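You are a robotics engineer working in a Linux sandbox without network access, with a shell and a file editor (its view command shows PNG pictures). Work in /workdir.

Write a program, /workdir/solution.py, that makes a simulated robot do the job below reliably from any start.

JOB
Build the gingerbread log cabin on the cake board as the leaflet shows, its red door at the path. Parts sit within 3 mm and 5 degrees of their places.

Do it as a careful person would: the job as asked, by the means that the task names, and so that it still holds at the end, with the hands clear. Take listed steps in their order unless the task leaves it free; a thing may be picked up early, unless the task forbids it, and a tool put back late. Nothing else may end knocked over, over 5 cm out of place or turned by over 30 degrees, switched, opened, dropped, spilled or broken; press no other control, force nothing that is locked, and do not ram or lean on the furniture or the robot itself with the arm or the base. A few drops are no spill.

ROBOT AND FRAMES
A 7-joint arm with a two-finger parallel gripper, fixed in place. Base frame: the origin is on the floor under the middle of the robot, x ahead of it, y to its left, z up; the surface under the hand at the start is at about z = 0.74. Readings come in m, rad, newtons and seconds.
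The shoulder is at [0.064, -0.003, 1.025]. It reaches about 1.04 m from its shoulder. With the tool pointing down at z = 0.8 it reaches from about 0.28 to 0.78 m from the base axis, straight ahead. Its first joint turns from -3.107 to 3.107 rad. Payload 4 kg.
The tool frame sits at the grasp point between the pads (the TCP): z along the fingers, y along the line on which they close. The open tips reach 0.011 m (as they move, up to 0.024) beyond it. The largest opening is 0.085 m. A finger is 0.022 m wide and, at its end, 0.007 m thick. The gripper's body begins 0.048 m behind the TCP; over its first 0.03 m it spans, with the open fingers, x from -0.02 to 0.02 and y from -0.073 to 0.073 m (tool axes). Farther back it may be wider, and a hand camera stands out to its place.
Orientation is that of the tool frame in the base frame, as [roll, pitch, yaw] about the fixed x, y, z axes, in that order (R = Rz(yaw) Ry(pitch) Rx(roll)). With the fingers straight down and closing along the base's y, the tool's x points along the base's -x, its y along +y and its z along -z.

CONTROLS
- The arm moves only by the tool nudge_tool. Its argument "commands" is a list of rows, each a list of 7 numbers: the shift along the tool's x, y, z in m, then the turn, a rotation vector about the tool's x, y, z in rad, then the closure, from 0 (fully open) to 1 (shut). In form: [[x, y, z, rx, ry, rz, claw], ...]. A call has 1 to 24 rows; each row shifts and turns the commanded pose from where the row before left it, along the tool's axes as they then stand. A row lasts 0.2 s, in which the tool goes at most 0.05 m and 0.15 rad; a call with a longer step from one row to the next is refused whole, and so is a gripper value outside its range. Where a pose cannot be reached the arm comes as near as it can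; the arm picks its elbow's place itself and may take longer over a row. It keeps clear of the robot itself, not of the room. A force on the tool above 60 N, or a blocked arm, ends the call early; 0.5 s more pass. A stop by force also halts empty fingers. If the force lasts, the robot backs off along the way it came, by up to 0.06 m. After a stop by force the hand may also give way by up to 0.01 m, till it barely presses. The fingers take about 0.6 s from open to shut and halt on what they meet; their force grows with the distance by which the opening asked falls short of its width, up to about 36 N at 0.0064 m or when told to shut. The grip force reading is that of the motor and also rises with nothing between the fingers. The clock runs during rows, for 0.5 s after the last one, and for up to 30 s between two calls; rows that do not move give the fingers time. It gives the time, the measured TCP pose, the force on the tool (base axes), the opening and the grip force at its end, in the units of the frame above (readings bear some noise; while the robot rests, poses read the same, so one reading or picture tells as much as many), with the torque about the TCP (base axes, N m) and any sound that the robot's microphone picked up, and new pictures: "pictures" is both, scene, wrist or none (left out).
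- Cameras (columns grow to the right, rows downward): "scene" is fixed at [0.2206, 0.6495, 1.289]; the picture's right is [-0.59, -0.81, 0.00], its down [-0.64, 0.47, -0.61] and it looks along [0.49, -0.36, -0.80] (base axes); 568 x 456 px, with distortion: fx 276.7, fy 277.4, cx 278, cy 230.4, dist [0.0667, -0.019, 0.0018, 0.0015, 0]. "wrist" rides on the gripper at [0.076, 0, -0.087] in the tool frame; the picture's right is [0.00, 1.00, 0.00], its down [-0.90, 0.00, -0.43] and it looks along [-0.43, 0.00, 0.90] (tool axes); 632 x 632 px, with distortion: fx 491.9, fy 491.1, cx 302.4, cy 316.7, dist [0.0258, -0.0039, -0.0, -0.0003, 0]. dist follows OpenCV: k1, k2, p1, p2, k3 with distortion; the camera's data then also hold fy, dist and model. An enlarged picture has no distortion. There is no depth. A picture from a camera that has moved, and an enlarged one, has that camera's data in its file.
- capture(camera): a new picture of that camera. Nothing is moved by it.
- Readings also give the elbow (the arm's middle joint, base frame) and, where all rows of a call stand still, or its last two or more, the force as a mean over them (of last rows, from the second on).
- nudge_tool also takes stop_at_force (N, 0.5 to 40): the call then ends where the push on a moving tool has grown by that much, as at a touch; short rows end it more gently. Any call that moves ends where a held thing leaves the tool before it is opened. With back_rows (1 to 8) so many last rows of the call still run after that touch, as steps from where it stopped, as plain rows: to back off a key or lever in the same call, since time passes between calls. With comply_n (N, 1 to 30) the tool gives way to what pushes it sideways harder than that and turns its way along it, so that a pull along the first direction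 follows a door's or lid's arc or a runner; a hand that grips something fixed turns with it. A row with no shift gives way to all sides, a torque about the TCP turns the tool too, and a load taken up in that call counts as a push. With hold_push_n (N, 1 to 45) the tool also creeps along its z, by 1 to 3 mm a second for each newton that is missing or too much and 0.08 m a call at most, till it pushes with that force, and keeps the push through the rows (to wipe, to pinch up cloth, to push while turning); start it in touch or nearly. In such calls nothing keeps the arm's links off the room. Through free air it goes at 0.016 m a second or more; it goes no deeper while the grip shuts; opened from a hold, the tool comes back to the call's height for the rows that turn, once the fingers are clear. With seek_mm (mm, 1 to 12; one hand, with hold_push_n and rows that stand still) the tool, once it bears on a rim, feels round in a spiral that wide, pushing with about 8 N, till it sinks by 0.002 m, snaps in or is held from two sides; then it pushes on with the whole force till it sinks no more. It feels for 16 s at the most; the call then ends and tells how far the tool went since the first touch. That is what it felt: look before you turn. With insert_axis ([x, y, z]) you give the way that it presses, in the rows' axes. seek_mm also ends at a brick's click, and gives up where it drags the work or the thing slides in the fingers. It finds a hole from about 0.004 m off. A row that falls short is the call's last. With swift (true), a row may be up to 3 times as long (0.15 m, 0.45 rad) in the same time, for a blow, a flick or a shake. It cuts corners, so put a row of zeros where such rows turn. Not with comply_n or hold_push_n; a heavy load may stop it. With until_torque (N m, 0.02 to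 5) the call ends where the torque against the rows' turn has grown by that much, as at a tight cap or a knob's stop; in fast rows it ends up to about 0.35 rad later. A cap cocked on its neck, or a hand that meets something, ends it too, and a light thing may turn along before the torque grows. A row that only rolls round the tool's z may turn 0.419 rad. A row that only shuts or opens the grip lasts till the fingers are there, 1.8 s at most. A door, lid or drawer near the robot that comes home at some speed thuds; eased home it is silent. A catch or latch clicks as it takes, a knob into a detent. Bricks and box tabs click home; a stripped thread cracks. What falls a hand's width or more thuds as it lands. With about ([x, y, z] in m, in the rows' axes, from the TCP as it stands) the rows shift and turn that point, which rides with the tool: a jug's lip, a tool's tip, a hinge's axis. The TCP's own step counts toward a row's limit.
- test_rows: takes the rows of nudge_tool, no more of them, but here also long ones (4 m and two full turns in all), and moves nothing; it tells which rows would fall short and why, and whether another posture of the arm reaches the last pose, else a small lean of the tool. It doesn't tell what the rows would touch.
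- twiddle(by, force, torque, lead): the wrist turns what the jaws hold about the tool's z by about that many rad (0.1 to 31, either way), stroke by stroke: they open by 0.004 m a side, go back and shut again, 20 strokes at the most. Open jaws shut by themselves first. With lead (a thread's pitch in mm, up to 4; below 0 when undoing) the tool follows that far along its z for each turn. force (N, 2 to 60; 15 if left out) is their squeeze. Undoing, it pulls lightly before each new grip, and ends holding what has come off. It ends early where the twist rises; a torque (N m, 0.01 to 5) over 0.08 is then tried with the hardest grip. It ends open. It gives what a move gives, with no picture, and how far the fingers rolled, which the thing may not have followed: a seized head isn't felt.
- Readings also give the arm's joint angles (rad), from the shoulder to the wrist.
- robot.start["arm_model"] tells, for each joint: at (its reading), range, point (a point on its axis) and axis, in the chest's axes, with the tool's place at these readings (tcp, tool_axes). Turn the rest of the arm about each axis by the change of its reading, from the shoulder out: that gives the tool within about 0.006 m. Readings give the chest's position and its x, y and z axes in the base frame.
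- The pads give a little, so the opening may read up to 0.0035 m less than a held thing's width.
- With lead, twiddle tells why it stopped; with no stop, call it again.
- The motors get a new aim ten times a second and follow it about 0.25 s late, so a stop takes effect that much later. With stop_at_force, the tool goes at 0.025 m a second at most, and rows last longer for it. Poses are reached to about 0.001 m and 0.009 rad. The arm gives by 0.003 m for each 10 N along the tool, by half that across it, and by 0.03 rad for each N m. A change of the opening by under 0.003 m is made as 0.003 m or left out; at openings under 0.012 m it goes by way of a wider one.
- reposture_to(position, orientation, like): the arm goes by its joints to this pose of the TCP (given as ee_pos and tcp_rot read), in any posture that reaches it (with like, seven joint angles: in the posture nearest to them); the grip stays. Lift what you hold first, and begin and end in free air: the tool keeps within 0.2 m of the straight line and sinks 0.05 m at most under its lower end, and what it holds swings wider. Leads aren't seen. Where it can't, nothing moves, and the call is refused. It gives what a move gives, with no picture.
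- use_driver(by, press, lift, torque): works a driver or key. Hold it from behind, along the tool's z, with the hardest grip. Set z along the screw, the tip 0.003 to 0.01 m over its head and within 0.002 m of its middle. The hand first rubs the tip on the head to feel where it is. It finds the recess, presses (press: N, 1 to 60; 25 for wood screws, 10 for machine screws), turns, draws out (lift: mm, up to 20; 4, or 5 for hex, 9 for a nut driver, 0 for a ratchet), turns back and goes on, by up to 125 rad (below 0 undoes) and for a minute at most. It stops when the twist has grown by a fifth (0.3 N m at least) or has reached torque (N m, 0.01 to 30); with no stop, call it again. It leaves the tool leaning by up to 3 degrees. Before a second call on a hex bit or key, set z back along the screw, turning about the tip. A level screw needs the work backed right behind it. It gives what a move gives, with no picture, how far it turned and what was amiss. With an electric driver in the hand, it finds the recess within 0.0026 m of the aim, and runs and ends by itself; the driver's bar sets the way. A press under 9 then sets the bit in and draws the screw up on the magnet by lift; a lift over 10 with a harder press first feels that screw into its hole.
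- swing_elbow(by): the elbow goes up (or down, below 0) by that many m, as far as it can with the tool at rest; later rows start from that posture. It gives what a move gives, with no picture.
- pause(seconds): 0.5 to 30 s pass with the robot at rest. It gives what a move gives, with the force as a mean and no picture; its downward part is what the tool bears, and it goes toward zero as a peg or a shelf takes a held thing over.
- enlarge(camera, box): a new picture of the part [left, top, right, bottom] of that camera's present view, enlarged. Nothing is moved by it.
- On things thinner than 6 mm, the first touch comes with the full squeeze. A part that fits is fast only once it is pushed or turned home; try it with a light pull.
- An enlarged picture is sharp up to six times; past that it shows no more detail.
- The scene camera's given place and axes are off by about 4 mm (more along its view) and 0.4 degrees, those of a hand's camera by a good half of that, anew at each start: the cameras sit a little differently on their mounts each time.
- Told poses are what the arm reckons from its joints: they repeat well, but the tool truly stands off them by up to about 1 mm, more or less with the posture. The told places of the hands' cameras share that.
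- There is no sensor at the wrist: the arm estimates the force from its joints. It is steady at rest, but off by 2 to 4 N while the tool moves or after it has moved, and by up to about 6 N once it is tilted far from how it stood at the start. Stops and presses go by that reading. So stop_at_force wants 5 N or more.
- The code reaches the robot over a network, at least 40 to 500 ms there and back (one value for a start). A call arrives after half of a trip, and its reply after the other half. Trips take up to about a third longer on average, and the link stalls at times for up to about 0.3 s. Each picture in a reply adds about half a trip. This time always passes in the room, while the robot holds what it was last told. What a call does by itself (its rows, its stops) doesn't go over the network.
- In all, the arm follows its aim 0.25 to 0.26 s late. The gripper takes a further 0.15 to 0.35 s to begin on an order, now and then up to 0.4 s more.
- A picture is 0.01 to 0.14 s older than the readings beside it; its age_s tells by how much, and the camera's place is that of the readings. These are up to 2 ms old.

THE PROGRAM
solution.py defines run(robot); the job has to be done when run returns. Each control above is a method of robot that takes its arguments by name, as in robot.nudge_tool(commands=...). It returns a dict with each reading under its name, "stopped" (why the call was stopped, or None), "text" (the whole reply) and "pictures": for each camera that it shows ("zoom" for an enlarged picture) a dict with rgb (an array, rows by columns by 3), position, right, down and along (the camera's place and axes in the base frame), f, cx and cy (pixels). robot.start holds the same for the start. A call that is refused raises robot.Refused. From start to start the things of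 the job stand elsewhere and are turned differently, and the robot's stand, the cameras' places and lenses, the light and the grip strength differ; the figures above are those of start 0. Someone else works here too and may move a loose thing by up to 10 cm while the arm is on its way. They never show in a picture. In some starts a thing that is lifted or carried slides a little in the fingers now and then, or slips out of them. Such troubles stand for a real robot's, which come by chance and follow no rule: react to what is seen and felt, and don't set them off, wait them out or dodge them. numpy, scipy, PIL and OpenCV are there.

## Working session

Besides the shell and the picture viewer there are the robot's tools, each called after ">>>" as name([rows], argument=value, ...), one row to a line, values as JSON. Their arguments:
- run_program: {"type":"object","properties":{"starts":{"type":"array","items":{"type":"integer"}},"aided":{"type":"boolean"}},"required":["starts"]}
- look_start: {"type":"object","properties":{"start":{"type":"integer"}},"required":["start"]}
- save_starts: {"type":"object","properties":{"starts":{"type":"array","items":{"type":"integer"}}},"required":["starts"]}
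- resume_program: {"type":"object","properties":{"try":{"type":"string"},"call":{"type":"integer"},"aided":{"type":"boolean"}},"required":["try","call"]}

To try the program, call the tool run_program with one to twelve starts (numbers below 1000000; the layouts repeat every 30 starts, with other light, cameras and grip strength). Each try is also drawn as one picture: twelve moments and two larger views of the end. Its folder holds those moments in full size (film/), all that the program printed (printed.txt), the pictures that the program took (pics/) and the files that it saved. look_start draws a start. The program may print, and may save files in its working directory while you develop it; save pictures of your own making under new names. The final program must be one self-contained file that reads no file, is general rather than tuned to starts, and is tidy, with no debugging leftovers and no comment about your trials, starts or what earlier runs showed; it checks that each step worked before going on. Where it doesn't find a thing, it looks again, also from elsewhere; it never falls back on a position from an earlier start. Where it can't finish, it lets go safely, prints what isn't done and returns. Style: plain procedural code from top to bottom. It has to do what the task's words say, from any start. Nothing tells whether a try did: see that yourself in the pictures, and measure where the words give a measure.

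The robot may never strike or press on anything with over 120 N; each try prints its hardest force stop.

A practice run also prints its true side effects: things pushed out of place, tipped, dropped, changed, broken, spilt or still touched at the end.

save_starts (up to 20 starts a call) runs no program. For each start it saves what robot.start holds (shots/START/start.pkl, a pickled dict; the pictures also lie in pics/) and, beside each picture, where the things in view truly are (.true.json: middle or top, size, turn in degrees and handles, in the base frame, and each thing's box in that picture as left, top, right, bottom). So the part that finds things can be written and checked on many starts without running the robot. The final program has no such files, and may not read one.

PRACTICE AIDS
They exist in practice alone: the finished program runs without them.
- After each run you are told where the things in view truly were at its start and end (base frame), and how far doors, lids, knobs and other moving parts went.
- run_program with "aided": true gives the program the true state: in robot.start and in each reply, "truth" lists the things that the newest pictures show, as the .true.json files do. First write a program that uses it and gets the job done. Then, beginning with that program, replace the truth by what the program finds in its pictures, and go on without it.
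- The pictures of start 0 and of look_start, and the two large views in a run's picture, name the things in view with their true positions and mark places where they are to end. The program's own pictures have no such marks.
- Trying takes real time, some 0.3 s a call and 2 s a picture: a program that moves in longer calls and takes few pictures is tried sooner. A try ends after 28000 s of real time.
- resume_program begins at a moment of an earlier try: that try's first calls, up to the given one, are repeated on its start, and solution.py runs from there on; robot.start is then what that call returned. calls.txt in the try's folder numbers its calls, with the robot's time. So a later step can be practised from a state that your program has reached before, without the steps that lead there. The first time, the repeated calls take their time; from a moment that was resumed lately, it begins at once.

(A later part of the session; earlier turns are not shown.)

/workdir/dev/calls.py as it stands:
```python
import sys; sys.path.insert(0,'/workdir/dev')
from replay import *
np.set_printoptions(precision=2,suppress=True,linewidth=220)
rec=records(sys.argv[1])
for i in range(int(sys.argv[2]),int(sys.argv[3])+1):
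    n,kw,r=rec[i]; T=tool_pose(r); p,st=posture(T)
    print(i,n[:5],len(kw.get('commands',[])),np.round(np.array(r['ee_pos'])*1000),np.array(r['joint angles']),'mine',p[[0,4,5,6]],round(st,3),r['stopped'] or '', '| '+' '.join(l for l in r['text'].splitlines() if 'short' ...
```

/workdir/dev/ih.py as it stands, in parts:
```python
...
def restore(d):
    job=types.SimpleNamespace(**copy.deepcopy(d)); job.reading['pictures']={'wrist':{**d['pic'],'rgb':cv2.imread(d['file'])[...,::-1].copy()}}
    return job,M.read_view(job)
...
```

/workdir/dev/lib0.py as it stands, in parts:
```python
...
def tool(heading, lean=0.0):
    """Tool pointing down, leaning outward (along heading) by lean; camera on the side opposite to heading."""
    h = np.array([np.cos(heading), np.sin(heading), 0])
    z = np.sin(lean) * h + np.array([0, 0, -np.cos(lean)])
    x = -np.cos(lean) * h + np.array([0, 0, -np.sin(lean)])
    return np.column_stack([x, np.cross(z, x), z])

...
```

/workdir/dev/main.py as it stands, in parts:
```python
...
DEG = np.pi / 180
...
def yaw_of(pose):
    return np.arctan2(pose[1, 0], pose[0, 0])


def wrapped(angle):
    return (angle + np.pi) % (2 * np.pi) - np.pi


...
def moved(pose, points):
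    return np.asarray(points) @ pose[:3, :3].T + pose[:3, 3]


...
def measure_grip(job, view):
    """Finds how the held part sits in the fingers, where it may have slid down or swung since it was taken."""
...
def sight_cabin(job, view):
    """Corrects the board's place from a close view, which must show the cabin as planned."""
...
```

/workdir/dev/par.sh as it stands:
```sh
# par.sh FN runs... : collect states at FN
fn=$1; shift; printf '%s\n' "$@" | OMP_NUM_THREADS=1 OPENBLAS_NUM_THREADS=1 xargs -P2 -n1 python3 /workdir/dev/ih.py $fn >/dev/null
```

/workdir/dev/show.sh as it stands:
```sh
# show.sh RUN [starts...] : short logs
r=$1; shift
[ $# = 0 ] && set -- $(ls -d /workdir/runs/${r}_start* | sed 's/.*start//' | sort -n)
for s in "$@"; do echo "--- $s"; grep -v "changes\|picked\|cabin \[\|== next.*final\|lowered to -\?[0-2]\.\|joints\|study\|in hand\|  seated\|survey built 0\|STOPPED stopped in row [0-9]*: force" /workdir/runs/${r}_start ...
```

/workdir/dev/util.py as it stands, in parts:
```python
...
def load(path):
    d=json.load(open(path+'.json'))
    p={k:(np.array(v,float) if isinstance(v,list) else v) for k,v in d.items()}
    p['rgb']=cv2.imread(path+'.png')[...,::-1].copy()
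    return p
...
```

>>> run_program(starts=[34,43,41,15,17,18,19,4], aided=true)

```text
start 34: the program ran to its end; ended at 448 s after 146 calls; force stops 0; side effects: none; picture: runs/017_start34/film.png
truly, at the start (base frame, m): cake board middle [0.563, 0.218, 0.764], turned -40.0 degrees; door log middle [0.379, 0.39, 0.754], turned -56.0 degrees; long log middle [0.693, 0.039, 0.754], turned 132.0 degrees; short log middle [0.316, 0.541, 0.754], turned -133.0 degrees; window log middle [0.341, 0.332, 0.754], turned -30.0 degrees; short log middle [0.913, 0.025, 0.754], turned 54.0 degrees; window log middle [0.436, 0.435, 0.754], turned 114.0 degrees; cabin roof middle [0.81, 0.084, 0.784], turned -38.0 degrees
truly, at the end (base frame, m): cake board middle [0.563, 0.218, 0.764], turned -40.0 degrees; door log middle [0.541, 0.19, 0.766], turned 140.0 degrees; long log middle [0.587, 0.246, 0.766], turned -40.0 degrees; short log middle [0.525, 0.251, 0.78], turned -130.0 degrees; window log middle [0.586, 0.246, 0.794], turned 140.0 degrees; short log middle [0.602, 0.187, 0.78], turned 50.0 degrees; window log middle [0.541, 0.191, 0.794], turned -40.0 degrees; cabin roof middle [0.564, 0.219, 0.838], turned -40.0 degrees; cabin leaflet middle [0.649, 0.395, 0.888], turned -43.0 degrees
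Looking again: the short part has left the fingers.

start 43: the program ran to its end; ended at 404 s after 144 calls; force stops 0; side effects: none; picture: runs/017_start43/film.png
truly, at the start (base frame, m): cake board middle [0.573, 0.128, 0.764], turned 122.0 degrees; door log middle [0.36, 0.328, 0.754], turned -38.0 degrees; long log middle [0.711, -0.083, 0.754], turned -29.0 degrees; short log middle [0.211, 0.38, 0.754], turned -9.0 degrees; window log middle [0.331, 0.264, 0.754], turned -26.0 degrees; short log middle [0.954, 0.044, 0.754], turned 177.0 degrees; window log middle [0.469, 0.396, 0.754], turned 143.0 degrees; cabin roof middle [0.803, -0.007, 0.784], turned -36.0 degrees; cabin leaflet middle [0.689, 0.312, 0.888], turned -45.0 degrees
truly, at the end (base frame, m): cake board middle [0.573, 0.128, 0.764], turned 122.0 degrees; door log middle [0.604, 0.147, 0.766], turned -59.0 degrees; long log middle [0.543, 0.109, 0.766], turned -59.0 degrees; window log middle [0.542, 0.109, 0.794], turned -59.0 degrees; short log middle [0.547, 0.17, 0.78], turned -149.0 degrees; window log middle [0.604, 0.146, 0.794], turned 121.0 degrees; cabin roof middle [0.573, 0.127, 0.838], turned -59.0 degrees; cabin leaflet middle [0.689, 0.312, 0.888], turned -45.0 degrees
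Looking again: the plain part has left the fingers.

start 41: the program ran to its end; ended at 439 s after 154 calls; force stops 0; side effects: none; picture: runs/017_start41/film.png
truly, at the start (base frame, m): cake board middle [0.489, 0.221, 0.764], turned -62.0 degrees; door log middle [0.32, 0.386, 0.754], turned 130.0 degrees; long log middle [0.636, -0.079, 0.754], turned 148.0 degrees; short log middle [0.287, 0.524, 0.754], turned 72.0 degrees; window log middle [0.26, 0.345, 0.754], turned 118.0 degrees; short log middle [0.889, 0.0, 0.754], turned 21.0 degrees; window log middle [0.374, 0.445, 0.754], turned -82.0 degrees; cabin roof middle [0.683, 0.033, 0.784], turned -39.0 degrees; cabin leaflet middle [0.626, 0.367, 0.888], turned -45.0 degrees
truly, at the end (base frame, m): cake board middle [0.489, 0.221, 0.764], turned -62.0 degrees; door log middle [0.457, 0.205, 0.766], turned -62.0 degrees; long log middle [0.521, 0.238, 0.766], turned -62.0 degrees; short log middle [0.467, 0.265, 0.78], turned 28.0 degrees; window log middle [0.459, 0.205, 0.794], turned -62.0 degrees; short log middle [0.513, 0.177, 0.78], turned -152.0 degrees; window log middle [0.521, 0.237, 0.794], turned 118.0 degrees; cabin roof middle [0.49, 0.22, 0.838], turned -62.0 degrees; cabin leaflet middle [0.626, 0.367, 0.888], turned -45.0 degrees
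Looking again: the door part has left the fingers.

start 15: the program ran to its end; ended at 436 s after 156 calls; force stops 0; side effects: none; picture: runs/017_start15/film.png
truly, at the start (base frame, m): cake board middle [0.612, 0.28, 0.764], turned -50.0 degrees; door log middle [0.41, 0.443, 0.754], turned -33.0 degrees; long log middle [0.693, 0.02, 0.754], turned -54.0 degrees; short log middle [0.312, 0.603, 0.754], turned -43.0 degrees; window log middle [0.367, 0.378, 0.754], turned -19.0 degrees; short log middle [0.847, -0.039, 0.754], turned 32.0 degrees; window log middle [0.436, 0.516, 0.754], turned 116.0 degrees; cabin roof middle [0.759, 0.131, 0.784], turned 140.0 degrees
truly, at the end (base frame, m): cake board middle [0.612, 0.28, 0.764], turned -50.0 degrees; door log middle [0.585, 0.257, 0.766], turned 130.0 degrees; window log middle [0.586, 0.258, 0.794], turned 130.0 degrees; short log middle [0.645, 0.242, 0.78], turned 40.0 degrees; window log middle [0.64, 0.303, 0.794], turned -50.0 degrees; cabin roof middle [0.613, 0.281, 0.838], turned 130.0 degrees; cabin leaflet middle [0.737, 0.402, 0.888], turned -46.0 degrees
Looking again: a move ended early: stopped in row 6: the held thing left the tool; the commanded pose is now the measured one.
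Looking again: the window part has left the fingers.

start 17: the program ran to its end; ended at 425 s after 151 calls; force stops 0; side effects: none; picture: runs/017_start17/film.png
truly, at the start (base frame, m): cake board middle [0.514, 0.322, 0.764], turned -45.0 degrees; door log middle [0.298, 0.454, 0.754], turned -56.0 degrees; long log middle [0.501, 0.157, 0.754], turned -37.0 degrees; short log middle [0.199, 0.578, 0.754], turned -97.0 degrees; window log middle [0.268, 0.395, 0.754], turned -53.0 degrees; short log middle [0.751, 0.0, 0.754], turned -121.0 degrees; window log middle [0.331, 0.644, 0.754], turned 23.0 degrees; cabin roof middle [0.687, 0.131, 0.784], turned 46.0 degrees; cabin leaflet middle [0.646, 0.432, 0.888], turned -44.0 degrees
truly, at the end (base frame, m): cake board middle [0.514, 0.322, 0.764], turned -45.0 degrees; door log middle [0.488, 0.296, 0.766], turned 135.0 degrees; long log middle [0.539, 0.347, 0.766], turned 136.0 degrees; short log middle [0.478, 0.356, 0.78], turned -134.0 degrees; window log middle [0.538, 0.347, 0.794], turned 136.0 degrees; window log middle [0.489, 0.296, 0.794], turned -44.0 degrees; cabin roof middle [0.514, 0.321, 0.838], turned -44.0 degrees; cabin leaflet middle [0.646, 0.432, 0.888], turned -44.0 degrees
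Looking again: a move ended early: stopped in row 5: the held thing left the tool; the commanded pose is now the measured one.
Looking again: the short part has left the fingers.

start 18: the program ran to its end; ended at 479 s after 166 calls; force stops 0; side effects: none; picture: runs/017_start18/film.png
truly, at the start (base frame, m): cake board middle [0.501, 0.31, 0.764], turned -52.0 degrees; door log middle [0.296, 0.426, 0.754], turned 122.0 degrees; long log middle [0.619, 0.097, 0.754], turned 130.0 degrees; short log middle [0.191, 0.558, 0.754], turned -157.0 degrees; window log middle [0.198, 0.419, 0.754], turned -36.0 degrees; short log middle [0.836, 0.073, 0.754], turned -134.0 degrees; window log middle [0.306, 0.61, 0.754], turned -50.0 degrees; cabin roof middle [0.726, 0.131, 0.784], turned -39.0 degrees; cabin leaflet middle [0.621, 0.451, 0.888], turned -43.0 degrees
truly, at the end (base frame, m): cake board middle [0.501, 0.31, 0.764], turned -52.0 degrees; door log middle [0.473, 0.289, 0.766], turned -52.0 degrees; long log middle [0.53, 0.332, 0.766], turned -52.0 degrees; short log middle [0.471, 0.35, 0.78], turned -142.0 degrees; window log middle [0.474, 0.289, 0.794], turned 128.0 degrees; short log middle [0.532, 0.271, 0.78], turned -142.0 degrees; window log middle [0.529, 0.333, 0.794], turned 128.0 degrees; cabin roof middle [0.501, 0.311, 0.838], turned 128.0 degrees; cabin leaflet middle [0.621, 0.451, 0.888], turned -43.0 degrees
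Looking again: the door part has left the fingers.

start 19: the program ran to its end; ended at 381 s after 139 calls; force stops 0; side effects: none; picture: runs/017_start19/film.png
truly, at the start (base frame, m): cake board middle [0.531, 0.339, 0.764], turned -32.0 degrees; door log middle [0.361, 0.49, 0.754], turned -56.0 degrees; long log middle [0.639, 0.108, 0.754], turned -43.0 degrees; short log middle [0.238, 0.548, 0.754], turned 11.0 degrees; window log middle [0.316, 0.429, 0.754], turned 142.0 degrees; short log middle [0.781, -0.011, 0.754], turned 50.0 degrees; window log middle [0.41, 0.639, 0.754], turned 160.0 degrees; cabin roof middle [0.756, 0.159, 0.784], turned -33.0 degrees
truly, at the end (base frame, m): cake board middle [0.531, 0.339, 0.764], turned -32.0 degrees; door log middle [0.513, 0.309, 0.766], turned 148.0 degrees; long log middle [0.55, 0.37, 0.766], turned 148.0 degrees; short log middle [0.489, 0.366, 0.78], turned 58.0 degrees; window log middle [0.551, 0.369, 0.794], turned -32.0 degrees; window log middle [0.513, 0.309, 0.794], turned -32.0 degrees; cabin roof middle [0.533, 0.339, 0.838], turned -32.0 degrees; cabin leaflet middle [0.665, 0.469, 0.888], turned -46.0 degrees
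Looking again: a move ended early: the arm fell short.

start 4: the program ran to its end; ended at 481 s after 174 calls; force stops 0; side effects: none; picture: runs/017_start4/film.png
truly, at the start (base frame, m): cake board middle [0.563, 0.218, 0.764], turned -40.0 degrees; door log middle [0.379, 0.39, 0.754], turned -56.0 degrees; long log middle [0.693, 0.039, 0.754], turned 132.0 degrees; short log middle [0.316, 0.541, 0.754], turned -133.0 degrees; window log middle [0.341, 0.332, 0.754], turned -30.0 degrees; short log middle [0.913, 0.025, 0.754], turned 54.0 degrees; window log middle [0.436, 0.435, 0.754], turned 114.0 degrees; cabin roof middle [0.81, 0.084, 0.784], turned -38.0 degrees
truly, at the end (base frame, m): cake board middle [0.563, 0.218, 0.764], turned -40.0 degrees; door log middle [0.54, 0.191, 0.766], turned 140.0 degrees; short log middle [0.525, 0.25, 0.78], turned -130.0 degrees; short log middle [0.601, 0.186, 0.78], turned 50.0 degrees; window log middle [0.54, 0.191, 0.794], turned -41.0 degrees; cabin roof middle [0.563, 0.217, 0.838], turned -41.0 degrees; cabin leaflet middle [0.649, 0.395, 0.888], turned -43.0 degrees
Looking again: the plain part has left the fingers.
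Looking again: a move ended early: stopped in row 5: the held thing left the tool; the commanded pose is now the measured one.
```

```bash
cd /workdir; W=190 N=16 sh dev/show.sh 017; grep -h elbow runs/017_*/log.txt | head
```

```text
--- 4
[ 14/p 7   24s] elbow [0.126, 0.759, -0.579] [0.267, 0.705, -0.3] [ 0.9  0.1 -0.4]
[ 16/p 8   26s] elbow [0.272, 0.59, -0.588] [0.663, 0.506, -0.023] [ 0.1 -0.1 -0.9]
[ 18/p 9   28s] elbow [1.182, 0.766, 0.731] [0.89, 0.686, 0.192] [ 0.7 -0.4 -0.7]
[ 20/p10   32s] elbow [0.546, 0.576, 0.759] [0.337, 0.511, 0.436] [ 0.8 -0.2  0.5]
[ 26/p12   38s] FORCED DROP flat plain [697.9  44.3 807.7]
[ 27/p12   39s] RAISED in seat : the plain part has left the fingers
[ 42/p21   64s] elbow [0.202, 0.62, -0.7] [0.382, 0.548, -0.419] [0.3 0.3 0.1]
[ 45/p23   68s] elbow [0.621, 0.621, 0.874] [0.36, 0.524, 0.454] [0.1 0.1 0.6]
[ 75/p34  105s] STOPPED stopped in row 5: the held thing left the tool [-0.2, -1.6, -1.7] 0.0084 [0.379, 0.4459, 0.8189]
[ 75/p34  105s] RAISED in move : a move ended early: stopped in row 5: the held thing left the tool; the commanded pose is now the measured one
[ 85/p40  126s] elbow [0.166, 0.728, -0.513] [0.222, 0.707, -0.403] [-0.7 -0.1 -0.5]
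[ 87/p41  128s] elbow [0.237, 0.609, -0.651] [0.492, 0.529, -0.269] [-0.6 -0.4 -0.1]
[ 88/p42  129s] survey built 2 roof [808.1  81.8] 142; window [340.7 332. ] 150; window [436.7 435.1] 114; short [914.2  26.1] 53; short [352.1 487.4] 48
[ 89/p42  134s] elbow [1.304, 0.759, 0.656] [1.145, 0.709, 0.346] [ 0.1 -0.3  0.2]
[100/p46  155s] == next 3 roof MOVE cost 8.2 pitch 25 skew [-0.  0. -0.] open 39
[106/p48  162s] elbow [0.515, 1.096, 0.766] [0.377, 1.035, 0.339] [-0.3 -0.1 -0.1]
--- 15
[ 17/p 9   37s] elbow [0.469, 0.56, -0.572] [0.876, 0.485, 0.012] [-0.5  0.2  0.3]
[ 19/p10   39s] elbow [1.121, 1.114, 0.787] [1.054, 1.082, 0.483] [0.1 0.2 0.2]
[ 22/p11   42s] elbow [0.688, 0.637, 0.974] [0.325, 0.496, 0.398] [ 0.   0.1 -0.1]
[ 34/p15   56s]   UNSEATED [0.8 0.8 2.4]mm [ 0.1  2.5 -0. ]deg 346/0 1
[ 35/p15   57s] elbow [0.314, 1.023, -0.511] [0.443, 0.976, -0.11] [-0.1  0.2 -0. ]
[ 38/p16   60s] elbow [0.703, 0.89, 0.62] [0.559, 0.853, 0.267] [ 0.1 -0.2 -0.2]
[ 46/p20   68s] elbow [0.63, 0.899, -0.511] [0.757, 0.853, -0.262] [-0.1  0.2  0.2]
[ 54/p22   79s] elbow [0.77, 0.843, 0.654] [0.637, 0.798, 0.37] [-0.1 -0.2  0.3]
[ 83/p32  114s] STOPPED stopped in row 6: the held thing left the tool [-0.3, 1.3, 2.6] 0.0088 [0.4593, 0.4852, 0.8503]
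[ 83/p32  114s] RAISED in move : a move ended early: stopped in row 6: the held thing left the tool; the commanded pose is now the measured one
[ 98/p42  141s] survey built 4 roof [759.  131.8] 140; window [445.  505.9] 108; window [366.8 378.5] 161
[111/p46  158s] elbow [0.649, 0.986, 0.55] [0.62, 0.976, 0.452] [ 0.2  0.2 -0.1]
[118/p48  165s] FORCED DROP flat window [365.7 372.1 807.4]
[119/p48  165s] RAISED in seat : the window part has left the fingers
[130/p55  183s] survey built 5 roof [759.  131.2] 140; window [364.8 370.4] 159
[136/p57  189s] elbow [0.473, 0.798, -0.665] [0.717, 0.702, -0.255] [0.4 0.2 0.4]
--- 17
[ 18/p 9   37s] elbow [0.36, 0.761, -0.545] [0.593, 0.698, -0.094] [0.7 0.1 0.6]
[ 28/p14   50s] elbow [0.712, 0.716, 0.576] [0.478, 0.667, 0.211] [ 0.  -0.1  0.3]
[ 36/p16   59s] elbow [0.368, 0.874, -0.557] [0.501, 0.822, -0.26] [-0.2  0.2 -0.1]
[ 49/p20   74s] elbow [0.949, 0.695, 0.602] [0.707, 0.646, 0.183] [ 0.8 -0.1  0.1]
[ 55/p23   80s] STOPPED stopped in row 5: the held thing left the tool [0.2, -0.9, 2.1] 0.0076 [0.2897, 0.509, 0.818]
[ 55/p23   80s] RAISED in move : a move ended early: stopped in row 5: the held thing left the tool; the commanded pose is now the measured one
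[ 69/p31  102s] elbow [0.328, 0.777, -0.63] [0.466, 0.719, -0.342] [ 0.2  0.  -0.4]
[ 72/p33  107s] survey built 2 roof [688.1 131.2] 46; window [331.5 644.3] 23; window [267.9 395.2] 128; short [752.3   1.1] 59; short [249.5 537.8] 77
[ 89/p39  127s] FORCED DROP flat short [756.4  -4.  807.8]
[ 90/p39  128s] RAISED in seat : the short part has left the fingers
[100/p45  149s] elbow [0.272, 0.798, -0.75] [0.463, 0.707, -0.34] [-0.4 -0.8 -0.7]
[103/p47  153s] survey built 3 roof [687.4 131.9] 46; window [331.2 644.6] 23; window [267.9 395.1] 128; short [762.4  -6. ] 59
[140/p59  197s] elbow [1.004, 0.637, 0.553] [0.937, 0.62, 0.436] [ 0.3 -0.2  0.1]
[151/p63  210s] end
--- 18
[ 18/p 9   36s] elbow [0.286, 0.754, -0.667] [0.606, 0.656, -0.07] [-0.2  0.1  0.2]
[ 22/p11   41s] elbow [1.297, 0.906, 0.644] [1.171, 0.862, 0.328] [-0.1  0.  -0.1]
[ 36/p16   60s] elbow [0.932, 0.819, 0.637] [0.801, 0.777, 0.368] [ 0.4 -0.1  0.3]
[ 43/p18   66s] FORCED DROP flat door [303.  429.4 807.5]
[ 44/p18   67s] RAISED in seat : the door part has left the fingers
[ 58/p26   89s] elbow [0.307, 0.747, -0.628] [0.449, 0.688, -0.347] [ 0.2  0.3 -1.1]
[ 60/p28   93s] survey built 1 roof [727.3 132.1] 141; window [305.9 610.2] 129; door [319.1 439. ] 123 z746 up[0. 1. 0.]; window [197.3 419.2] 144; short [837.4  74.1] 46; short [190.6 557.
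[ 60/p28   95s] == next 1 door MOVE cost 0.4 pitch 90 skew [0. 0. 0.] open 44
[ 66/p30  101s] elbow [0.37, 0.815, -0.524] [0.534, 0.759, -0.264] [-0.4  0.  -0.4]
[ 71/p30  110s] == next 1 door MOVE cost 5.0 pitch 55 skew [ 0. -0.  0.] open 29
[ 83/p32  125s] elbow [0.449, 1.271, -0.667] [0.653, 1.169, -0.185] [-0.4 -0.3 -0.5]
[ 96/p36  143s] elbow [1.229, 0.857, 1.15] [0.88, 0.637, 0.449] [-0.1 -0.1  0.1]
[107/p40  162s] == next 3 roof MOVE cost 4.9 pitch 25 skew [-0.  0. -0.] open 39
[113/p42  168s] elbow [0.618, 0.906, 0.511] [0.586, 0.895, 0.443] [ 0.2  0.1 -0.2]
[134/p48  194s] elbow [0.979, 1.129, -0.613] [1.155, 1.054, -0.086] [-0.2 -0.   0.2]
[142/p50  205s] elbow [0.949, 0.796, 0.689] [0.81, 0.749, 0.393] [ 0.3 -0.4  0.1]
--- 19
[ 18/p 9   36s] elbow [0.38, 0.826, -0.578] [0.52, 0.77, -0.274] [ 0.3  1.  -0. ]
[ 21/p10   40s] elbow [1.819, 0.812, 0.88] [1.578, 0.698, 0.445] [-0.3  0.8 -0.1]
[ 36/p16   60s] elbow [0.314, 1.002, -0.852] [0.616, 0.857, -0.065] [ 0.  -0.1 -0.2]
[ 49/p20   74s] elbow [0.977, 0.782, 0.714] [0.705, 0.707, 0.197] [-0.1  0.1  0.1]
[ 66/p26   93s] RAISED in move : a move ended early: the arm fell short
[ 87/p35  128s] elbow [1.792, 0.792, 0.831] [1.466, 0.675, 0.265] [0.2 0.2 0.6]
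[ 88/p36  129s] survey built 3 roof [755.3 160.4] 147; window [409.7 638.3] 160; window [315.3 429.1] 142; short [763.1   6.7] 135
[ 89/p36  130s] elbow [0.672, 0.972, -0.799] [0.878, 0.862, -0.237] [-0.   0.1  0.6]
[107/p42  152s] elbow [0.693, 0.798, -0.56] [0.85, 0.745, -0.293] [0.3 0.2 0.1]
[133/p50  185s] elbow [0.641, 0.974, 0.6] [0.517, 0.932, 0.302] [-0.1 -0.4 -0.2]
[139/p52  193s] end
--- 34
[ 14/p 7   32s] elbow [0.124, 0.757, -0.588] [0.264, 0.705, -0.311] [0.5 0.7 0.3]
[ 16/p 8   34s] elbow [0.269, 0.585, -0.586] [0.628, 0.504, -0.065] [ 0.3  0.4 -0.1]
[ 18/p 9   36s] elbow [1.162, 0.754, 0.695] [1.005, 0.698, 0.396] [0.3 0.2 0.4]
[ 20/p10   39s] elbow [0.651, 0.63, 0.941] [0.134, 0.487, 0.145] [0.2 0.5 0.7]
[ 32/p14   54s]   UNSEATED [0.3 0.  2.2]mm [0.1 2.8 0.2]deg 348/3 1
[ 33/p14   54s] elbow [0.066, 0.92, -0.82] [0.265, 0.805, -0.349] [-0.   0.2 -0.1]
[ 36/p15   57s] elbow [0.677, 0.719, 0.546] [0.63, 0.703, 0.454] [-0.2  0.3  0. ]
[ 61/p25   97s] == next 3 short MOVE cost 8.0 pitch 45 skew [0. 0. 0.] open 20
[ 67/p27  104s] elbow [-0.314, 1.445, -0.511] [-0.291, 1.431, -0.319] [ 0.1 -0.1  0.2]
[ 77/p29  116s] FORCED DROP flat short [737.  -32.6 809.2]
[ 78/p29  117s] RAISED in seat : the short part has left the fingers
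[ 92/p37  141s] elbow [0.138, 0.728, -0.567] [0.325, 0.668, -0.202] [ 0.  -0.3 -0.1]
[ 94/p38  143s] elbow [0.311, 0.565, -0.524] [0.422, 0.532, -0.358] [-0.  -0.3  0.3]
[ 95/p39  145s] survey built 3 roof [809.2  84. ] 143; window [341.1 332.6] 150; window [435.9 435.7] 115; short [738.3 -32.6] 77
[ 96/p39  146s] elbow [1.25, 0.724, 0.546] [1.187, 0.71, 0.428] [0.4 0.2 0.2]
[121/p47  178s] elbow [0.803, 0.836, 0.789] [0.796, 0.834, 0.773] [-0.2  0.1 -0.3]
--- 41
[ 16/p 8   27s] elbow [0.073, 0.654, -0.7] [0.241, 0.585, -0.408] [ 0.5 -0.3 -0.7]
[ 37/p17   54s] FORCED DROP flat door [315.  381.4 810.7]
[ 38/p17   55s] RAISED in seat : the door part has left the fingers
[ 40/p17   56s] elbow [0.679, 0.901, -0.503] [0.805, 0.855, -0.222] [-0.  -0.1 -0.6]
[ 53/p25   78s] elbow [0.101, 0.621, -0.656] [0.297, 0.553, -0.328] [-0.2  0.  -0.1]
[ 55/p27   81s] survey built 1 roof [682.3  32.6] 140; door [299.5 369.4] 130 z749 up[0. 1. 0.]; window [372.4 443.9] 99; window [260.6 345.5] 118; short [889.5  -0.1] 21; short [285.4 523.4
[ 55/p27   85s] == next 1 door MOVE cost 1.3 pitch 90 skew [0. 0. 0.] open 44
[ 61/p29   91s] elbow [0.164, 0.799, -0.66] [0.379, 0.71, -0.323] [ 0.2 -0.2 -0.3]
[ 66/p29   99s] == next 1 door MOVE cost 5.8 pitch 50 skew [0. 0. 0.] open 29
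[ 80/p31  118s] elbow [1.632, 1.342, 0.991] [1.337, 1.187, 0.164] [-0.1  0.5 -0.4]
[ 87/p33  125s] elbow [0.442, 0.822, -0.845] [0.759, 0.665, -0.307] [ 0.1  0.1 -0. ]
[111/p41  153s] elbow [0.07, 1.234, 0.574] [0.03, 1.22, 0.415] [ 0.  -0.3  0.1]
[154/p55  209s] end
--- 43
[ 14/p 7   32s] elbow [-0.047, 0.712, -0.571] [0.138, 0.653, -0.23] [0.5 0.4 0.3]
[ 17/p 8   35s] elbow [1.714, 0.698, 0.972] [1.19, 0.529, 0.164] [0.2 0.4 0.7]
[ 19/p 9   38s] elbow [0.476, 0.855, -0.812] [0.737, 0.728, -0.246] [-0.3 -0.   0.5]
[ 27/p12   47s] FORCED DROP flat plain [714.2 -76.6 808.5]
[ 28/p12   47s] RAISED in seat : the plain part has left the fingers
[ 42/p20   72s] elbow [-0.035, 0.707, -0.543] [0.185, 0.646, -0.145] [-0.  -0.2  0.1]
[ 45/p21   75s] elbow [1.737, 0.714, 1.012] [1.377, 0.546, 0.429] [-0.5 -0.4 -0. ]
[ 47/p22   77s] elbow [0.559, 0.794, -0.607] [0.702, 0.737, -0.311] [-0.4 -0.2  0.2]
[ 67/p29   98s] elbow [0.428, 0.723, -0.604] [0.578, 0.665, -0.367] [ 0.1  0.  -0. ]
[ 84/p35  123s] == next 3 short MOVE cost 4.1 pitch 35 skew [ 0. -0.  0.] open 29
[ 94/p37  136s] elbow [-0.667, 1.086, -0.616] [-0.506, 1.009, -0.264] [-0.2  0.5 -1.7]
[123/p47  170s] elbow [1.543, 1.086, 0.976] [1.199, 0.908, 0.251] [-0.1  0.2 -0.2]
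[137/p52  188s]   lowered to 3.8 off [2. 1.]
[144/p54  197s] end
[ 17/p 9   37s] elbow [0.469, 0.56, -0.572] [0.876, 0.485, 0.012] [-0.5  0.2  0.3]
[ 19/p10   39s] elbow [1.121, 1.114, 0.787] [1.054, 1.082, 0.483] [0.1 0.2 0.2]
[ 22/p11   42s] elbow [0.688, 0.637, 0.974] [0.325, 0.496, 0.398] [ 0.   0.1 -0.1]
[ 35/p15   57s] elbow [0.314, 1.023, -0.511] [0.443, 0.976, -0.11] [-0.1  0.2 -0. ]
[ 38/p16   60s] elbow [0.703, 0.89, 0.62] [0.559, 0.853, 0.267] [ 0.1 -0.2 -0.2]
[ 46/p20   68s] elbow [0.63, 0.899, -0.511] [0.757, 0.853, -0.262] [-0.1  0.2  0.2]
[ 54/p22   79s] elbow [0.77, 0.843, 0.654] [0.637, 0.798, 0.37] [-0.1 -0.2  0.3]
[111/p46  158s] elbow [0.649, 0.986, 0.55] [0.62, 0.976, 0.452] [ 0.2  0.2 -0.1]
[136/p57  189s] elbow [0.473, 0.798, -0.665] [0.717, 0.702, -0.255] [0.4 0.2 0.4]
[144/p59  198s] elbow [0.773, 0.826, 0.691] [0.634, 0.777, 0.38] [0.2 1.1 0.5]
```

```bash
cd /workdir; sed -i 's/grep -v "changes/grep -v "elbow\\|changes/' dev/show.sh; grep -v elbow runs/017_start19/log.txt | sed -n '18,30p' | cut -c1-200; python3 dev/calls.py runs/017_start19 62 68; grep -v elbow runs/017_start43/log.txt | tail -16 | cut -c1-220; grep -h "lowered" runs/017_*/log.txt | awk '{print $0}' | sed 's/.*lowered to//; s/force.*//' | tr '\n' ';'
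```

```text
[ 48/p20   73s]   seated [-0.1  0.7  1.1]mm [-0.  -1.6  0. ]deg 338/0 1
[ 48/p20   74s] == next 2 short final cost 0.6 pitch 0 skew [0. 0. 0.] open 29
[ 50/p21   76s]   changes 0 mm2 363/0
[ 54/p22   79s]   picked: moved [-0.2 -1.2  0. ] off plan [-0.7  0.  -0.7]mm [ 0.  -0.2  0. ]deg width 0.0128 0.0128 force 12.1 [-0.8, -2.6, 2.0] 412/1
[ 55/p23   81s]   in hand [-0.2 -0.5 -0.4]mm [-0.  -0.  -0.1]deg 106/0 TRUE [1.2 0.3 1.1] tilt 0
[ 55/p23   82s]   cabin [ 0.2  0.1 -0. ]mm [-0.1  0.1  0.2]deg 596/3
[ 57/p23   84s]   lowered to -0.3 off [ 0.  -0.1] force [-0.9, -3.0, 4.8] [0.583, 0.871, -0.223, 1.384, 0.215, 0.906, 0.159]
[ 60/p24   86s]   seated [1.1 0.2 1.3]mm [-0.1 -0.9 -0.1]deg 243/0 1
[ 60/p24   87s] == next 3 short final cost 0.9 pitch 10 skew [ 0. -0.  0.] open 29
[ 61/p25   88s]   changes 0 mm2 364/0
[ 65/p26   92s]   picked: moved [ 0.4 -0.2  0. ] off plan [ 0.3  0.  -0.3]mm [0.  0.1 0. ]deg width 0.0128 0.0128 force 12.4 [0.0, -0.4, -0.4] 387/0
[ 66/p26   93s] RAISED in move : a move ended early: the arm fell short
[ 69/p26   98s]   lowered to -0.1 off [ 0.9 -0.1] force [-0.7, -0.2, 4.4] [0.166, 1.124, 0.265, 0.892, -0.126, 1.026, -0.789]
62 nudge 7 [772. -20. 815.] [-0.17  1.14 -0.26  0.72  0.1   1.2   0.91] mine [-0.09 -0.15  1.2   1.01] 0.688  | 
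63 nudge 5 [778. -14. 771.] [-0.16  1.21 -0.26  0.72  0.11  1.13  0.91] mine [-0.08 -0.16  1.13  1.01] 0.689  | 
64 nudge 3 [778. -14. 771.] [-0.16  1.21 -0.26  0.72  0.11  1.13  0.91] mine [-0.08 -0.16  1.13  1.01] 0.689  | 
65 nudge 6 [778. -14. 813.] [-0.15  1.16 -0.26  0.68  0.1   1.21  0.9 ] mine [-0.08 -0.15  1.21  1.  ] 0.693  | 
66 nudge 5 [776. -14. 817.] [-0.13  1.44 -0.27  0.04  0.01  1.72  0.98] mine [-0.13 -0.25  1.72  0.98] 0.735  | out of reach, approached as far as the arm can: row 4 (row 4: joint 4 at its end (1 is at the shoulder); short by 0.003 m and 0.105 rad)
67 nudge 3 [763. -12. 837.] [-0.17  1.28 -0.26  0.34 -0.    1.58  0.97] mine [-0.13 -0.25  1.59  1.01] 0.725  | 
68 nudge 15 [759.   9. 812.] [ 0.17  1.07  0.27  0.88 -0.12  1.09 -0.79] mine [ 0.07  0.15  1.09 -0.93] 0.668  | 
[122/p47  169s]   picked: moved [-1.6  0.3 -0. ] off plan [-0.6  0.  -0.5]mm [ 0.  -0.3  0. ]deg width 0.0128 0.0128 force 11.1 [0.1, -0.9, 1.2] 472/0
[124/p48  172s]   in hand [0.4 0.2 0.9]mm [-0.   0.   0.1]deg 197/1 TRUE [-0.6 -0.9 -0.6] tilt 0
[124/p48  172s]   cabin [ 0.9 -0.   0.6]mm [-0.2  0.1  0. ]deg 432/1
[126/p48  175s]   lowered to -0.0 off [0.8 0.2] force [2.3, -0.8, 3.1] [0.764, 0.871, 0.349, 1.51, 0.367, 0.815, -1.806]
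[129/p49  177s]   seated [-1.5 -0.7  1.2]mm [-0.1 -2.4  0.1]deg 315/1 1
[129/p49  177s] == next 6 roof final cost 0.0 pitch 25 skew [-0.  0. -0.] open 39
[130/p50  179s]   changes 0 mm2 205/0
[134/p51  182s]   picked: moved [-0.7  0.3  0. ] off plan [-0.1 -0.  -0. ]mm [-0.  0. -0.]deg width 0.0229 0.0229 force 13.2 [2.4, -1.0, -1.4] 191/0
[135/p52  185s]   in hand [-0.1  0.  -0.1]mm [ 0.  -0.1  0. ]deg 119/0 TRUE [ 0.1  0.3 -0.8] tilt 0
[135/p52  185s]   cabin [ 0.  -1.1  0.7]mm [-0.   0.  -0.4]deg 234/6
[137/p52  188s]   lowered to 3.8 off [2. 1.] force [3.2, -0.5, 8.3] [0.707, 0.667, 0.312, 1.571, 0.319, 0.909, -1.682]
[139/p53  191s]   in hand [-1.9  1.  -6.6]mm [1.5 0.2 0.4]deg 27/95 27/89 28/112 TRUE [2.3 1.4 6.1] tilt 2
[139/p53  191s]   cabin [-0.3  1.4  0.7]mm [-0.   0.   0.1]deg 234/6
[141/p53  194s]   lowered to 2.8 off [0.  0.5] force [0.4, -2.4, 6.1] [0.696, 0.63, 0.291, 1.616, 0.342, 0.873, -1.712]
[144/p54  197s]   seated [-0.3  0.8  0.3]mm [-0.1  0.2 -0.1]deg 178/0 1
[144/p54  197s] end
 0.4 off [1.4 0.2] ; -1.0 off [ 0.4 -0.1] ; 0.3 off [0.4 0.5] ; 0.9 off [0.1 0.2] ; -0.8 off [0.6 0.3] ; -0.9 off [0.2 0.3] ; -0.3 off [0.  0.1] ; -0.2 off [0.3 0. ] ; -0.2 off [-0.6 -0.3] ; -0.0 off [ 0.2 -0.1] ; 0.2 off [-0.2 -0.3] ; -1.0 off [0.1 0.4] ; 0.1 off [ 0.1 -0. ] ; -0.6 off [ 0.4 -0.9] ; -0.2 off [0.3 0.5] ; 1.8 off [0.4 0.1] ; -0.3 off [0.6 0.2] ; -1.0 off [-0.2  0.1] ; -0.5 off [0.3 0.4] ; -0.1 off [0.5 0.3] ; -0.1 off [0.2 0.6] ; -0.2 off [0.3 0.4] ; -1.3 off [ 0.4 -0.2] ; 0.6 off [-0.2  0.3] ; -0.5 off [ 0.5 -0.1] ; -0.7 off [0.  0.1] ; -0.3 off [ 0.  -0.1] ; -0.1 off [ 0.9 -0.1] ; -0.2 off [ 0.2 -0.3] ; -0.3 off [-0.2  0.1] ; -0.0 off [-0.1  0.1] ; 0.7 off [ 0.4 -0.5] ; -0.0 off [ 0.5 -0. ] ; -1.0 off [-0.1 -0. ] ; 0.1 off [-0.4 -0.2] ; -0.1 off [0.7 1.1]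 ; 0.1 off [ 0.2 -0.1] ; -0.6 off [0.4 0.6] ; -0.4 off [0.4 0.3] ; 1.1 off [-0.3  0.3] ; -0.1 off [0.5 0.2] ; -0.9 off [0.  0.1] ; -0.0 off [-0.2  0. ] ; 0.2 off [ 0.2 -0.2] ; -0.0 off [0.2 0.4] ; -0.4 off [ 0.2 -0.1] ; -0.1 off [0.3 0.6] ; -0.7 off [-0.1 -0.1] ; 7.8 off [1.1 1. ] ; 1.5 off [-0.3 -0.3] ; -0.1 off [ 0.6 -0. ] ; -0.7 off [0.6 1.4] ; -1.1 off [-0.4  1.9] ; -0.6 off [0.1 0.1] ; -0.1 off [0.5 0.2] ; -0.0 off [-0.2  0.3] ; -0.9 off [-0.   0.1] ; -0.9 off [1.1 0.2] ; 0.6 off [0.3 0.1] ; -0.4 off [-0.4  0. ] ; 0.0 off [0.3 0.2] ; -0.1 off [0.1 0. ] ; -0.0 off [1.  0.7] ; -0.1 off [-0.1 -0.3] ; -0.3 off [-0.1 -0.3] ; -0.0 off [0.8 0.2] ; 3.8 off [2. 1.] ; 2.8 off [0.  0.5] ;
```

```bash
cd /workdir; tail -14 runs/017_start43/log.txt | cut -c1-220; python3 dev/calls.py runs/017_start43 134 144; cat dev/t20.py; cat dev/t21.py
```

```text
[124/p48  172s]   cabin [ 0.9 -0.   0.6]mm [-0.2  0.1  0. ]deg 432/1
[126/p48  175s]   lowered to -0.0 off [0.8 0.2] force [2.3, -0.8, 3.1] [0.764, 0.871, 0.349, 1.51, 0.367, 0.815, -1.806]
[129/p49  177s]   seated [-1.5 -0.7  1.2]mm [-0.1 -2.4  0.1]deg 315/1 1
[129/p49  177s] == next 6 roof final cost 0.0 pitch 25 skew [-0.  0. -0.] open 39
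[130/p50  179s]   changes 0 mm2 205/0
[134/p51  182s]   picked: moved [-0.7  0.3  0. ] off plan [-0.1 -0.  -0. ]mm [-0.  0. -0.]deg width 0.0229 0.0229 force 13.2 [2.4, -1.0, -1.4] 191/0
[135/p52  185s]   in hand [-0.1  0.  -0.1]mm [ 0.  -0.1  0. ]deg 119/0 TRUE [ 0.1  0.3 -0.8] tilt 0
[135/p52  185s]   cabin [ 0.  -1.1  0.7]mm [-0.   0.  -0.4]deg 234/6
[137/p52  188s]   lowered to 3.8 off [2. 1.] force [3.2, -0.5, 8.3] [0.707, 0.667, 0.312, 1.571, 0.319, 0.909, -1.682]
[139/p53  191s]   in hand [-1.9  1.  -6.6]mm [1.5 0.2 0.4]deg 27/95 27/89 28/112 TRUE [2.3 1.4 6.1] tilt 2
[139/p53  191s]   cabin [-0.3  1.4  0.7]mm [-0.   0.   0.1]deg 234/6
[141/p53  194s]   lowered to 2.8 off [0.  0.5] force [0.4, -2.4, 6.1] [0.696, 0.63, 0.291, 1.616, 0.342, 0.873, -1.712]
[144/p54  197s]   seated [-0.3  0.8  0.3]mm [-0.1  0.2 -0.1]deg 178/0 1
[144/p54  197s] end
134 nudge 6 [794.  -2. 872.] [ 0.15  0.95  0.08  1.01  0.29  0.88 -0.9 ] mine [ 0.12  0.38  0.9  -0.95] 0.646  | 
135 nudge 18 [529. 200. 922.] [ 0.84  0.61  0.29  1.54  0.31  1.05 -1.77] mine [ 0.66  0.49  1.1  -1.92] 0.535  | 
136 nudge 9 [569. 137. 902.] [ 0.71  0.64  0.31  1.56  0.32  0.94 -1.67] mine [ 0.52  0.53  1.   -1.85] 0.529  | 
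137 nudge 11 [571. 138. 888.] [ 0.71  0.67  0.31  1.57  0.32  0.91 -1.68] mine [ 0.52  0.54  0.98 -1.86] 0.527  | 
138 nudge 4 [569. 136. 913.] [ 0.7   0.63  0.31  1.55  0.31  0.96 -1.66] mine [ 0.51  0.52  1.03 -1.83] 0.533  | 
139 nudge 6 [530. 201. 922.] [ 0.83  0.62  0.27  1.52  0.33  1.06 -1.8 ] mine [ 0.66  0.49  1.11 -1.93] 0.538  | 
140 nudge 9 [566. 136. 907.] [ 0.69  0.61  0.28  1.59  0.33  0.92 -1.69] mine [ 0.51  0.52  0.98 -1.84] 0.523  | 
141 nudge 11 [566. 137. 893.] [ 0.7   0.63  0.29  1.62  0.34  0.87 -1.71] mine [ 0.51  0.55  0.94 -1.88] 0.515  | 
142 nudge 3 [566. 137. 894.] [ 0.7   0.63  0.29  1.62  0.34  0.87 -1.71] mine [ 0.52  0.55  0.94 -1.88] 0.516  | 
143 nudge 4 [565. 136. 922.] [ 0.69  0.59  0.29  1.58  0.34  0.95 -1.68] mine [ 0.51  0.52  1.01 -1.83] 0.525  | 
144 nudge 9 [549. 160. 986.] [ 0.74  0.51  0.28  1.48  0.32  1.14 -1.66] mine [ 0.57  0.47  1.19 -1.78] 0.55  | 
import sys; sys.path.insert(0,'/workdir/dev')
from ih import *
ims=[]
for a in sys.argv[1:]:
    s,k=a.split('/p')
    d=[d for d in pickle.load(open(f'runs/{s}/measure_grip.pkl','rb')) if d['name']==a][0]
    job,view=restore(d)
    P=job.tool@job.held['taken']
    t=d['truth']; t=t['things'] if isinstance(t,dict) else t
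    th=min(t,key=lambda x:norm(np.array(x['centre'])-P[:3,3])); print(a,P[:3,:3].T@(np.array(th['centre'])-P[:3,3])*1000,th['tilt'],th['yaw'],yaw_of(P)/DEG, 'width',job.reading['grip_width'],job.held['width'])
    ims.append(draw(view,placed(P,BROWN[job.held['kind']]),scenery(job,job.held)))
sheet(ims,len(ims),420 if len(ims)>2 else 632,'dev/a.png')
import sys; sys.path.insert(0,'/workdir/dev')
from replay import *
run=sys.argv[1]; rec=records(run); ks=[int(a) for a in sys.argv[2:]]
ims=[cv2.imread(r[2]['pictures']['wrist']['file']) for r in rec if r[2]['pictures'].get('wrist',{}).get('k') in ks]
sheet(ims,min(len(ims),3),420,'dev/a.png')
```

```bash
cd /workdir; sh dev/par.sh measure_grip,sight_cabin runs/017_start43; python3 dev/t20.py 017_start43/p52 017_start43/p53 || python3 - <<'E'
import pickle
print([d['name'] for d in pickle.load(open('/workdir/runs/017_start43/measure_grip.pkl','rb'))])
E
```

```text
017_start43/p52 [-0.1137  0.3454 43.6401] 0 -58.0 122.10360242654575 width 0.0229 0.0229
017_start43/p53 [ 0.5423  1.0776 44.0657] 2 -59.0 121.30146290641564 width 0.0231 0.0229
```

View /workdir/dev/a.png

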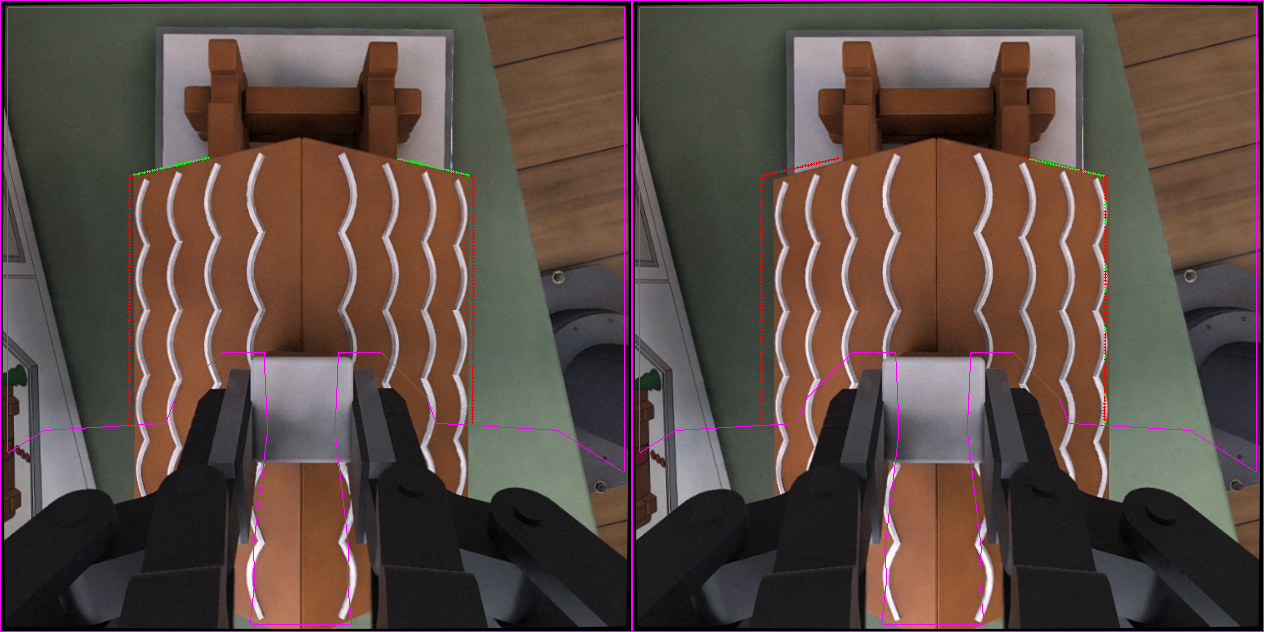

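```bash
cd /workdir; python3 - <<'E'
import pickle
d=pickle.load(open('/workdir/runs/017_start43/sight_cabin.pkl','rb'))[-2]
t=d['truth']; t=t['things'] if isinstance(t,dict) else t
for x in t: print({k:v for k,v in x.items() if k not in('box','handles')})
E
(time sh dev/par.sh sight_cabin runs/017_start{34,41,15,17,18,19,4}) 2>&1 | grep real
```

```text
{'name': 'cake board', 'centre': [0.573, 0.128, 0.764], 'size': [0.22, 0.17, 0.048], 'yaw': 122.0, 'tilt': 0, 'foot_top_z': [0.74, 0.788]}
{'name': 'door log', 'centre': [0.604, 0.147, 0.766], 'size': [0.144, 0.013, 0.028], 'yaw': -58.0, 'tilt': 0, 'foot_top_z': [0.752, 0.78]}
{'name': 'long log', 'centre': [0.543, 0.109, 0.766], 'size': [0.144, 0.013, 0.028], 'yaw': -58.0, 'tilt': 0, 'foot_top_z': [0.752, 0.78]}
{'name': 'short log', 'centre': [0.6, 0.085, 0.78], 'size': [0.116, 0.013, 0.028], 'yaw': -149.0, 'tilt': 0, 'foot_top_z': [0.766, 0.794]}
{'name': 'window log', 'centre': [0.543, 0.109, 0.794], 'size': [0.144, 0.013, 0.028], 'yaw': -58.0, 'tilt': 0, 'foot_top_z': [0.78, 0.808]}
{'name': 'short log', 'centre': [0.547, 0.171, 0.78], 'size': [0.116, 0.013, 0.028], 'yaw': -148.0, 'tilt': 0, 'foot_top_z': [0.766, 0.794]}
{'name': 'window log', 'centre': [0.605, 0.147, 0.794], 'size': [0.144, 0.013, 0.028], 'yaw': 122.0, 'tilt': 0, 'foot_top_z': [0.78, 0.808]}
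{'name': 'cabin roof', 'centre': [0.534, 0.191, 0.877], 'size': [0.144, 0.126, 0.089], 'yaw': -58.0, 'tilt': 0, 'foot_top_z': [0.832, 0.922]}
{'name': 'cabin leaflet', 'centre': [0.689, 0.312, 0.888], 'size': [0.42, 0.115, 0.296], 'yaw': -45.0, 'tilt': 0, 'foot_top_z': [0.74, 1.036]}
real	1m47.842s
```

```bash
cd /workdir; cat > dev/t28.py <<'E'
import sys; sys.path.insert(0,'/workdir/dev')
from ih import *
np.set_printoptions(precision=1,suppress=True,linewidth=220)
for run in sys.argv[1:]:
    out=[]
    for k,d in enumerate(pickle.load(open(f'runs/{run}/sight_cabin.pkl','rb'))):
        job,view=restore(d); prior=job.board.copy()
        t=d['truth']; t=t['things'] if isinstance(t,dict) else t
        b=sight_cabin(job,view)
        P=job.tool@job.held['grip']; c=moved(P,(0,0,.0445*(job.held['kind']=='roof')))
        th=min(t,key=lambda x:norm(np.array(x['centre'])-c)); e=np.array(th['centre'])-c
        tb=[np.array(x['centre']) for x in t if x['name']=='cake board'][0]
        R=b[:3,:3].T
        out.append(f"{job.built}:{(R@(e-(tb-b[:3,3])))[:2]*1000}")
        if job.built==6:
            w=np.mean([x['centre'] for x in t if x['name']=='window log' ],0)
            out.append(f"win {(R@(e-(w-b[:3,3])))[:2]*1000} prior {(R@(e-(w-prior[:3,3])))[:2]*1000} yaw {wrapped(yaw_of(b)-yaw_of(prior))/DEG:.1f}")
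    print(run[4:],*out)
E
python3 dev/t28.py 017_start{43,34,41,15,17,18,19,4}
```

```text
start43 0:[-0.7 -0.6] 1:[-0.2  0.1] 2:[-0.2 -1.2] 3:[ 0.1 -0.6] 4:[ 0.7 -0. ] 5:[-1. -1.] 6:[-0.3 -0.9] win [ 0.2 -0.1] prior [0.2 1. ] yaw -0.4 6:[1.6 1.4] win [2.  1.2] prior [ 2.3 -0.2] yaw 0.1
start34 0:[ 0.1 -0.2] 1:[-0.2  0.7] 2:[0.2 0.8] 3:[-0.5  0.9] 4:[0.1 0. ] 5:[-0.   0.8] 6:[0.  1.1] win [-0.4  0.1] prior [-0.4 -0.6] yaw 0.0
start41 0:[ 0.3 -0.4] 1:[-0.1 -0.2] 2:[-0.   0.9] 3:[0.5 1.5] 4:[0.6 0.2] 5:[0.8 0.5] 6:[1.  0.8] win [ 0.7 -0.7] prior [ 1.3 -1.5] yaw 0.2
start15 0:[-0.4 -0.1] 1:[-0.3  0.1] 2:[-0.2  0. ] 3:[-0.2  1.5] 4:[0.7 0.3] 5:[0.4 0.2] 6:[-0.3  0.7] win [-1. -0.] prior [-1.  -0.6] yaw -0.2
start17 0:[-0.3 -0.6] 1:[0.2 0.4] 2:[ 0.1 -0. ] 3:[-0.5  0.1] 4:[ 0.6 -0.1] 5:[-0.3 -0.3] 6:[0.5 0.3] win [0.5 0.3] prior [-0.1 -0.2] yaw 0.1
start18 0:[ 0.2 -0.1] 1:[0.2 0.8] 2:[-1.1  0.7] 3:[-1.   0.8] 4:[0.1 0.6] 5:[-0.   0.8] 6:[-0.5  0.3] win [-0.4 -0.4] prior [-0.3 -0.9] yaw 0.3
start19 0:[-0.3  0.5] 1:[-0.2  0.9] 2:[-0.4  1.1] 3:[-0.4  1.2] 4:[0.1 1. ] 5:[0.3 1.1] 6:[0.9 0.9] win [ 0.3 -0. ] prior [-0.4 -0.4] yaw 0.1
start4 0:[-0.1  0. ] 1:[-0.2  0.4] 2:[0.2 0.6] 3:[-0.7  0.8] 4:[-0.2  1.2] 5:[0.1 0.9] 6:[0.6 1.5] win [0.4 0.2] prior [-0.1 -0.6] yaw -0.1 6:[1.2 0.2] win [1.2 0.2] prior [1.5 1.7] yaw -0.0
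```

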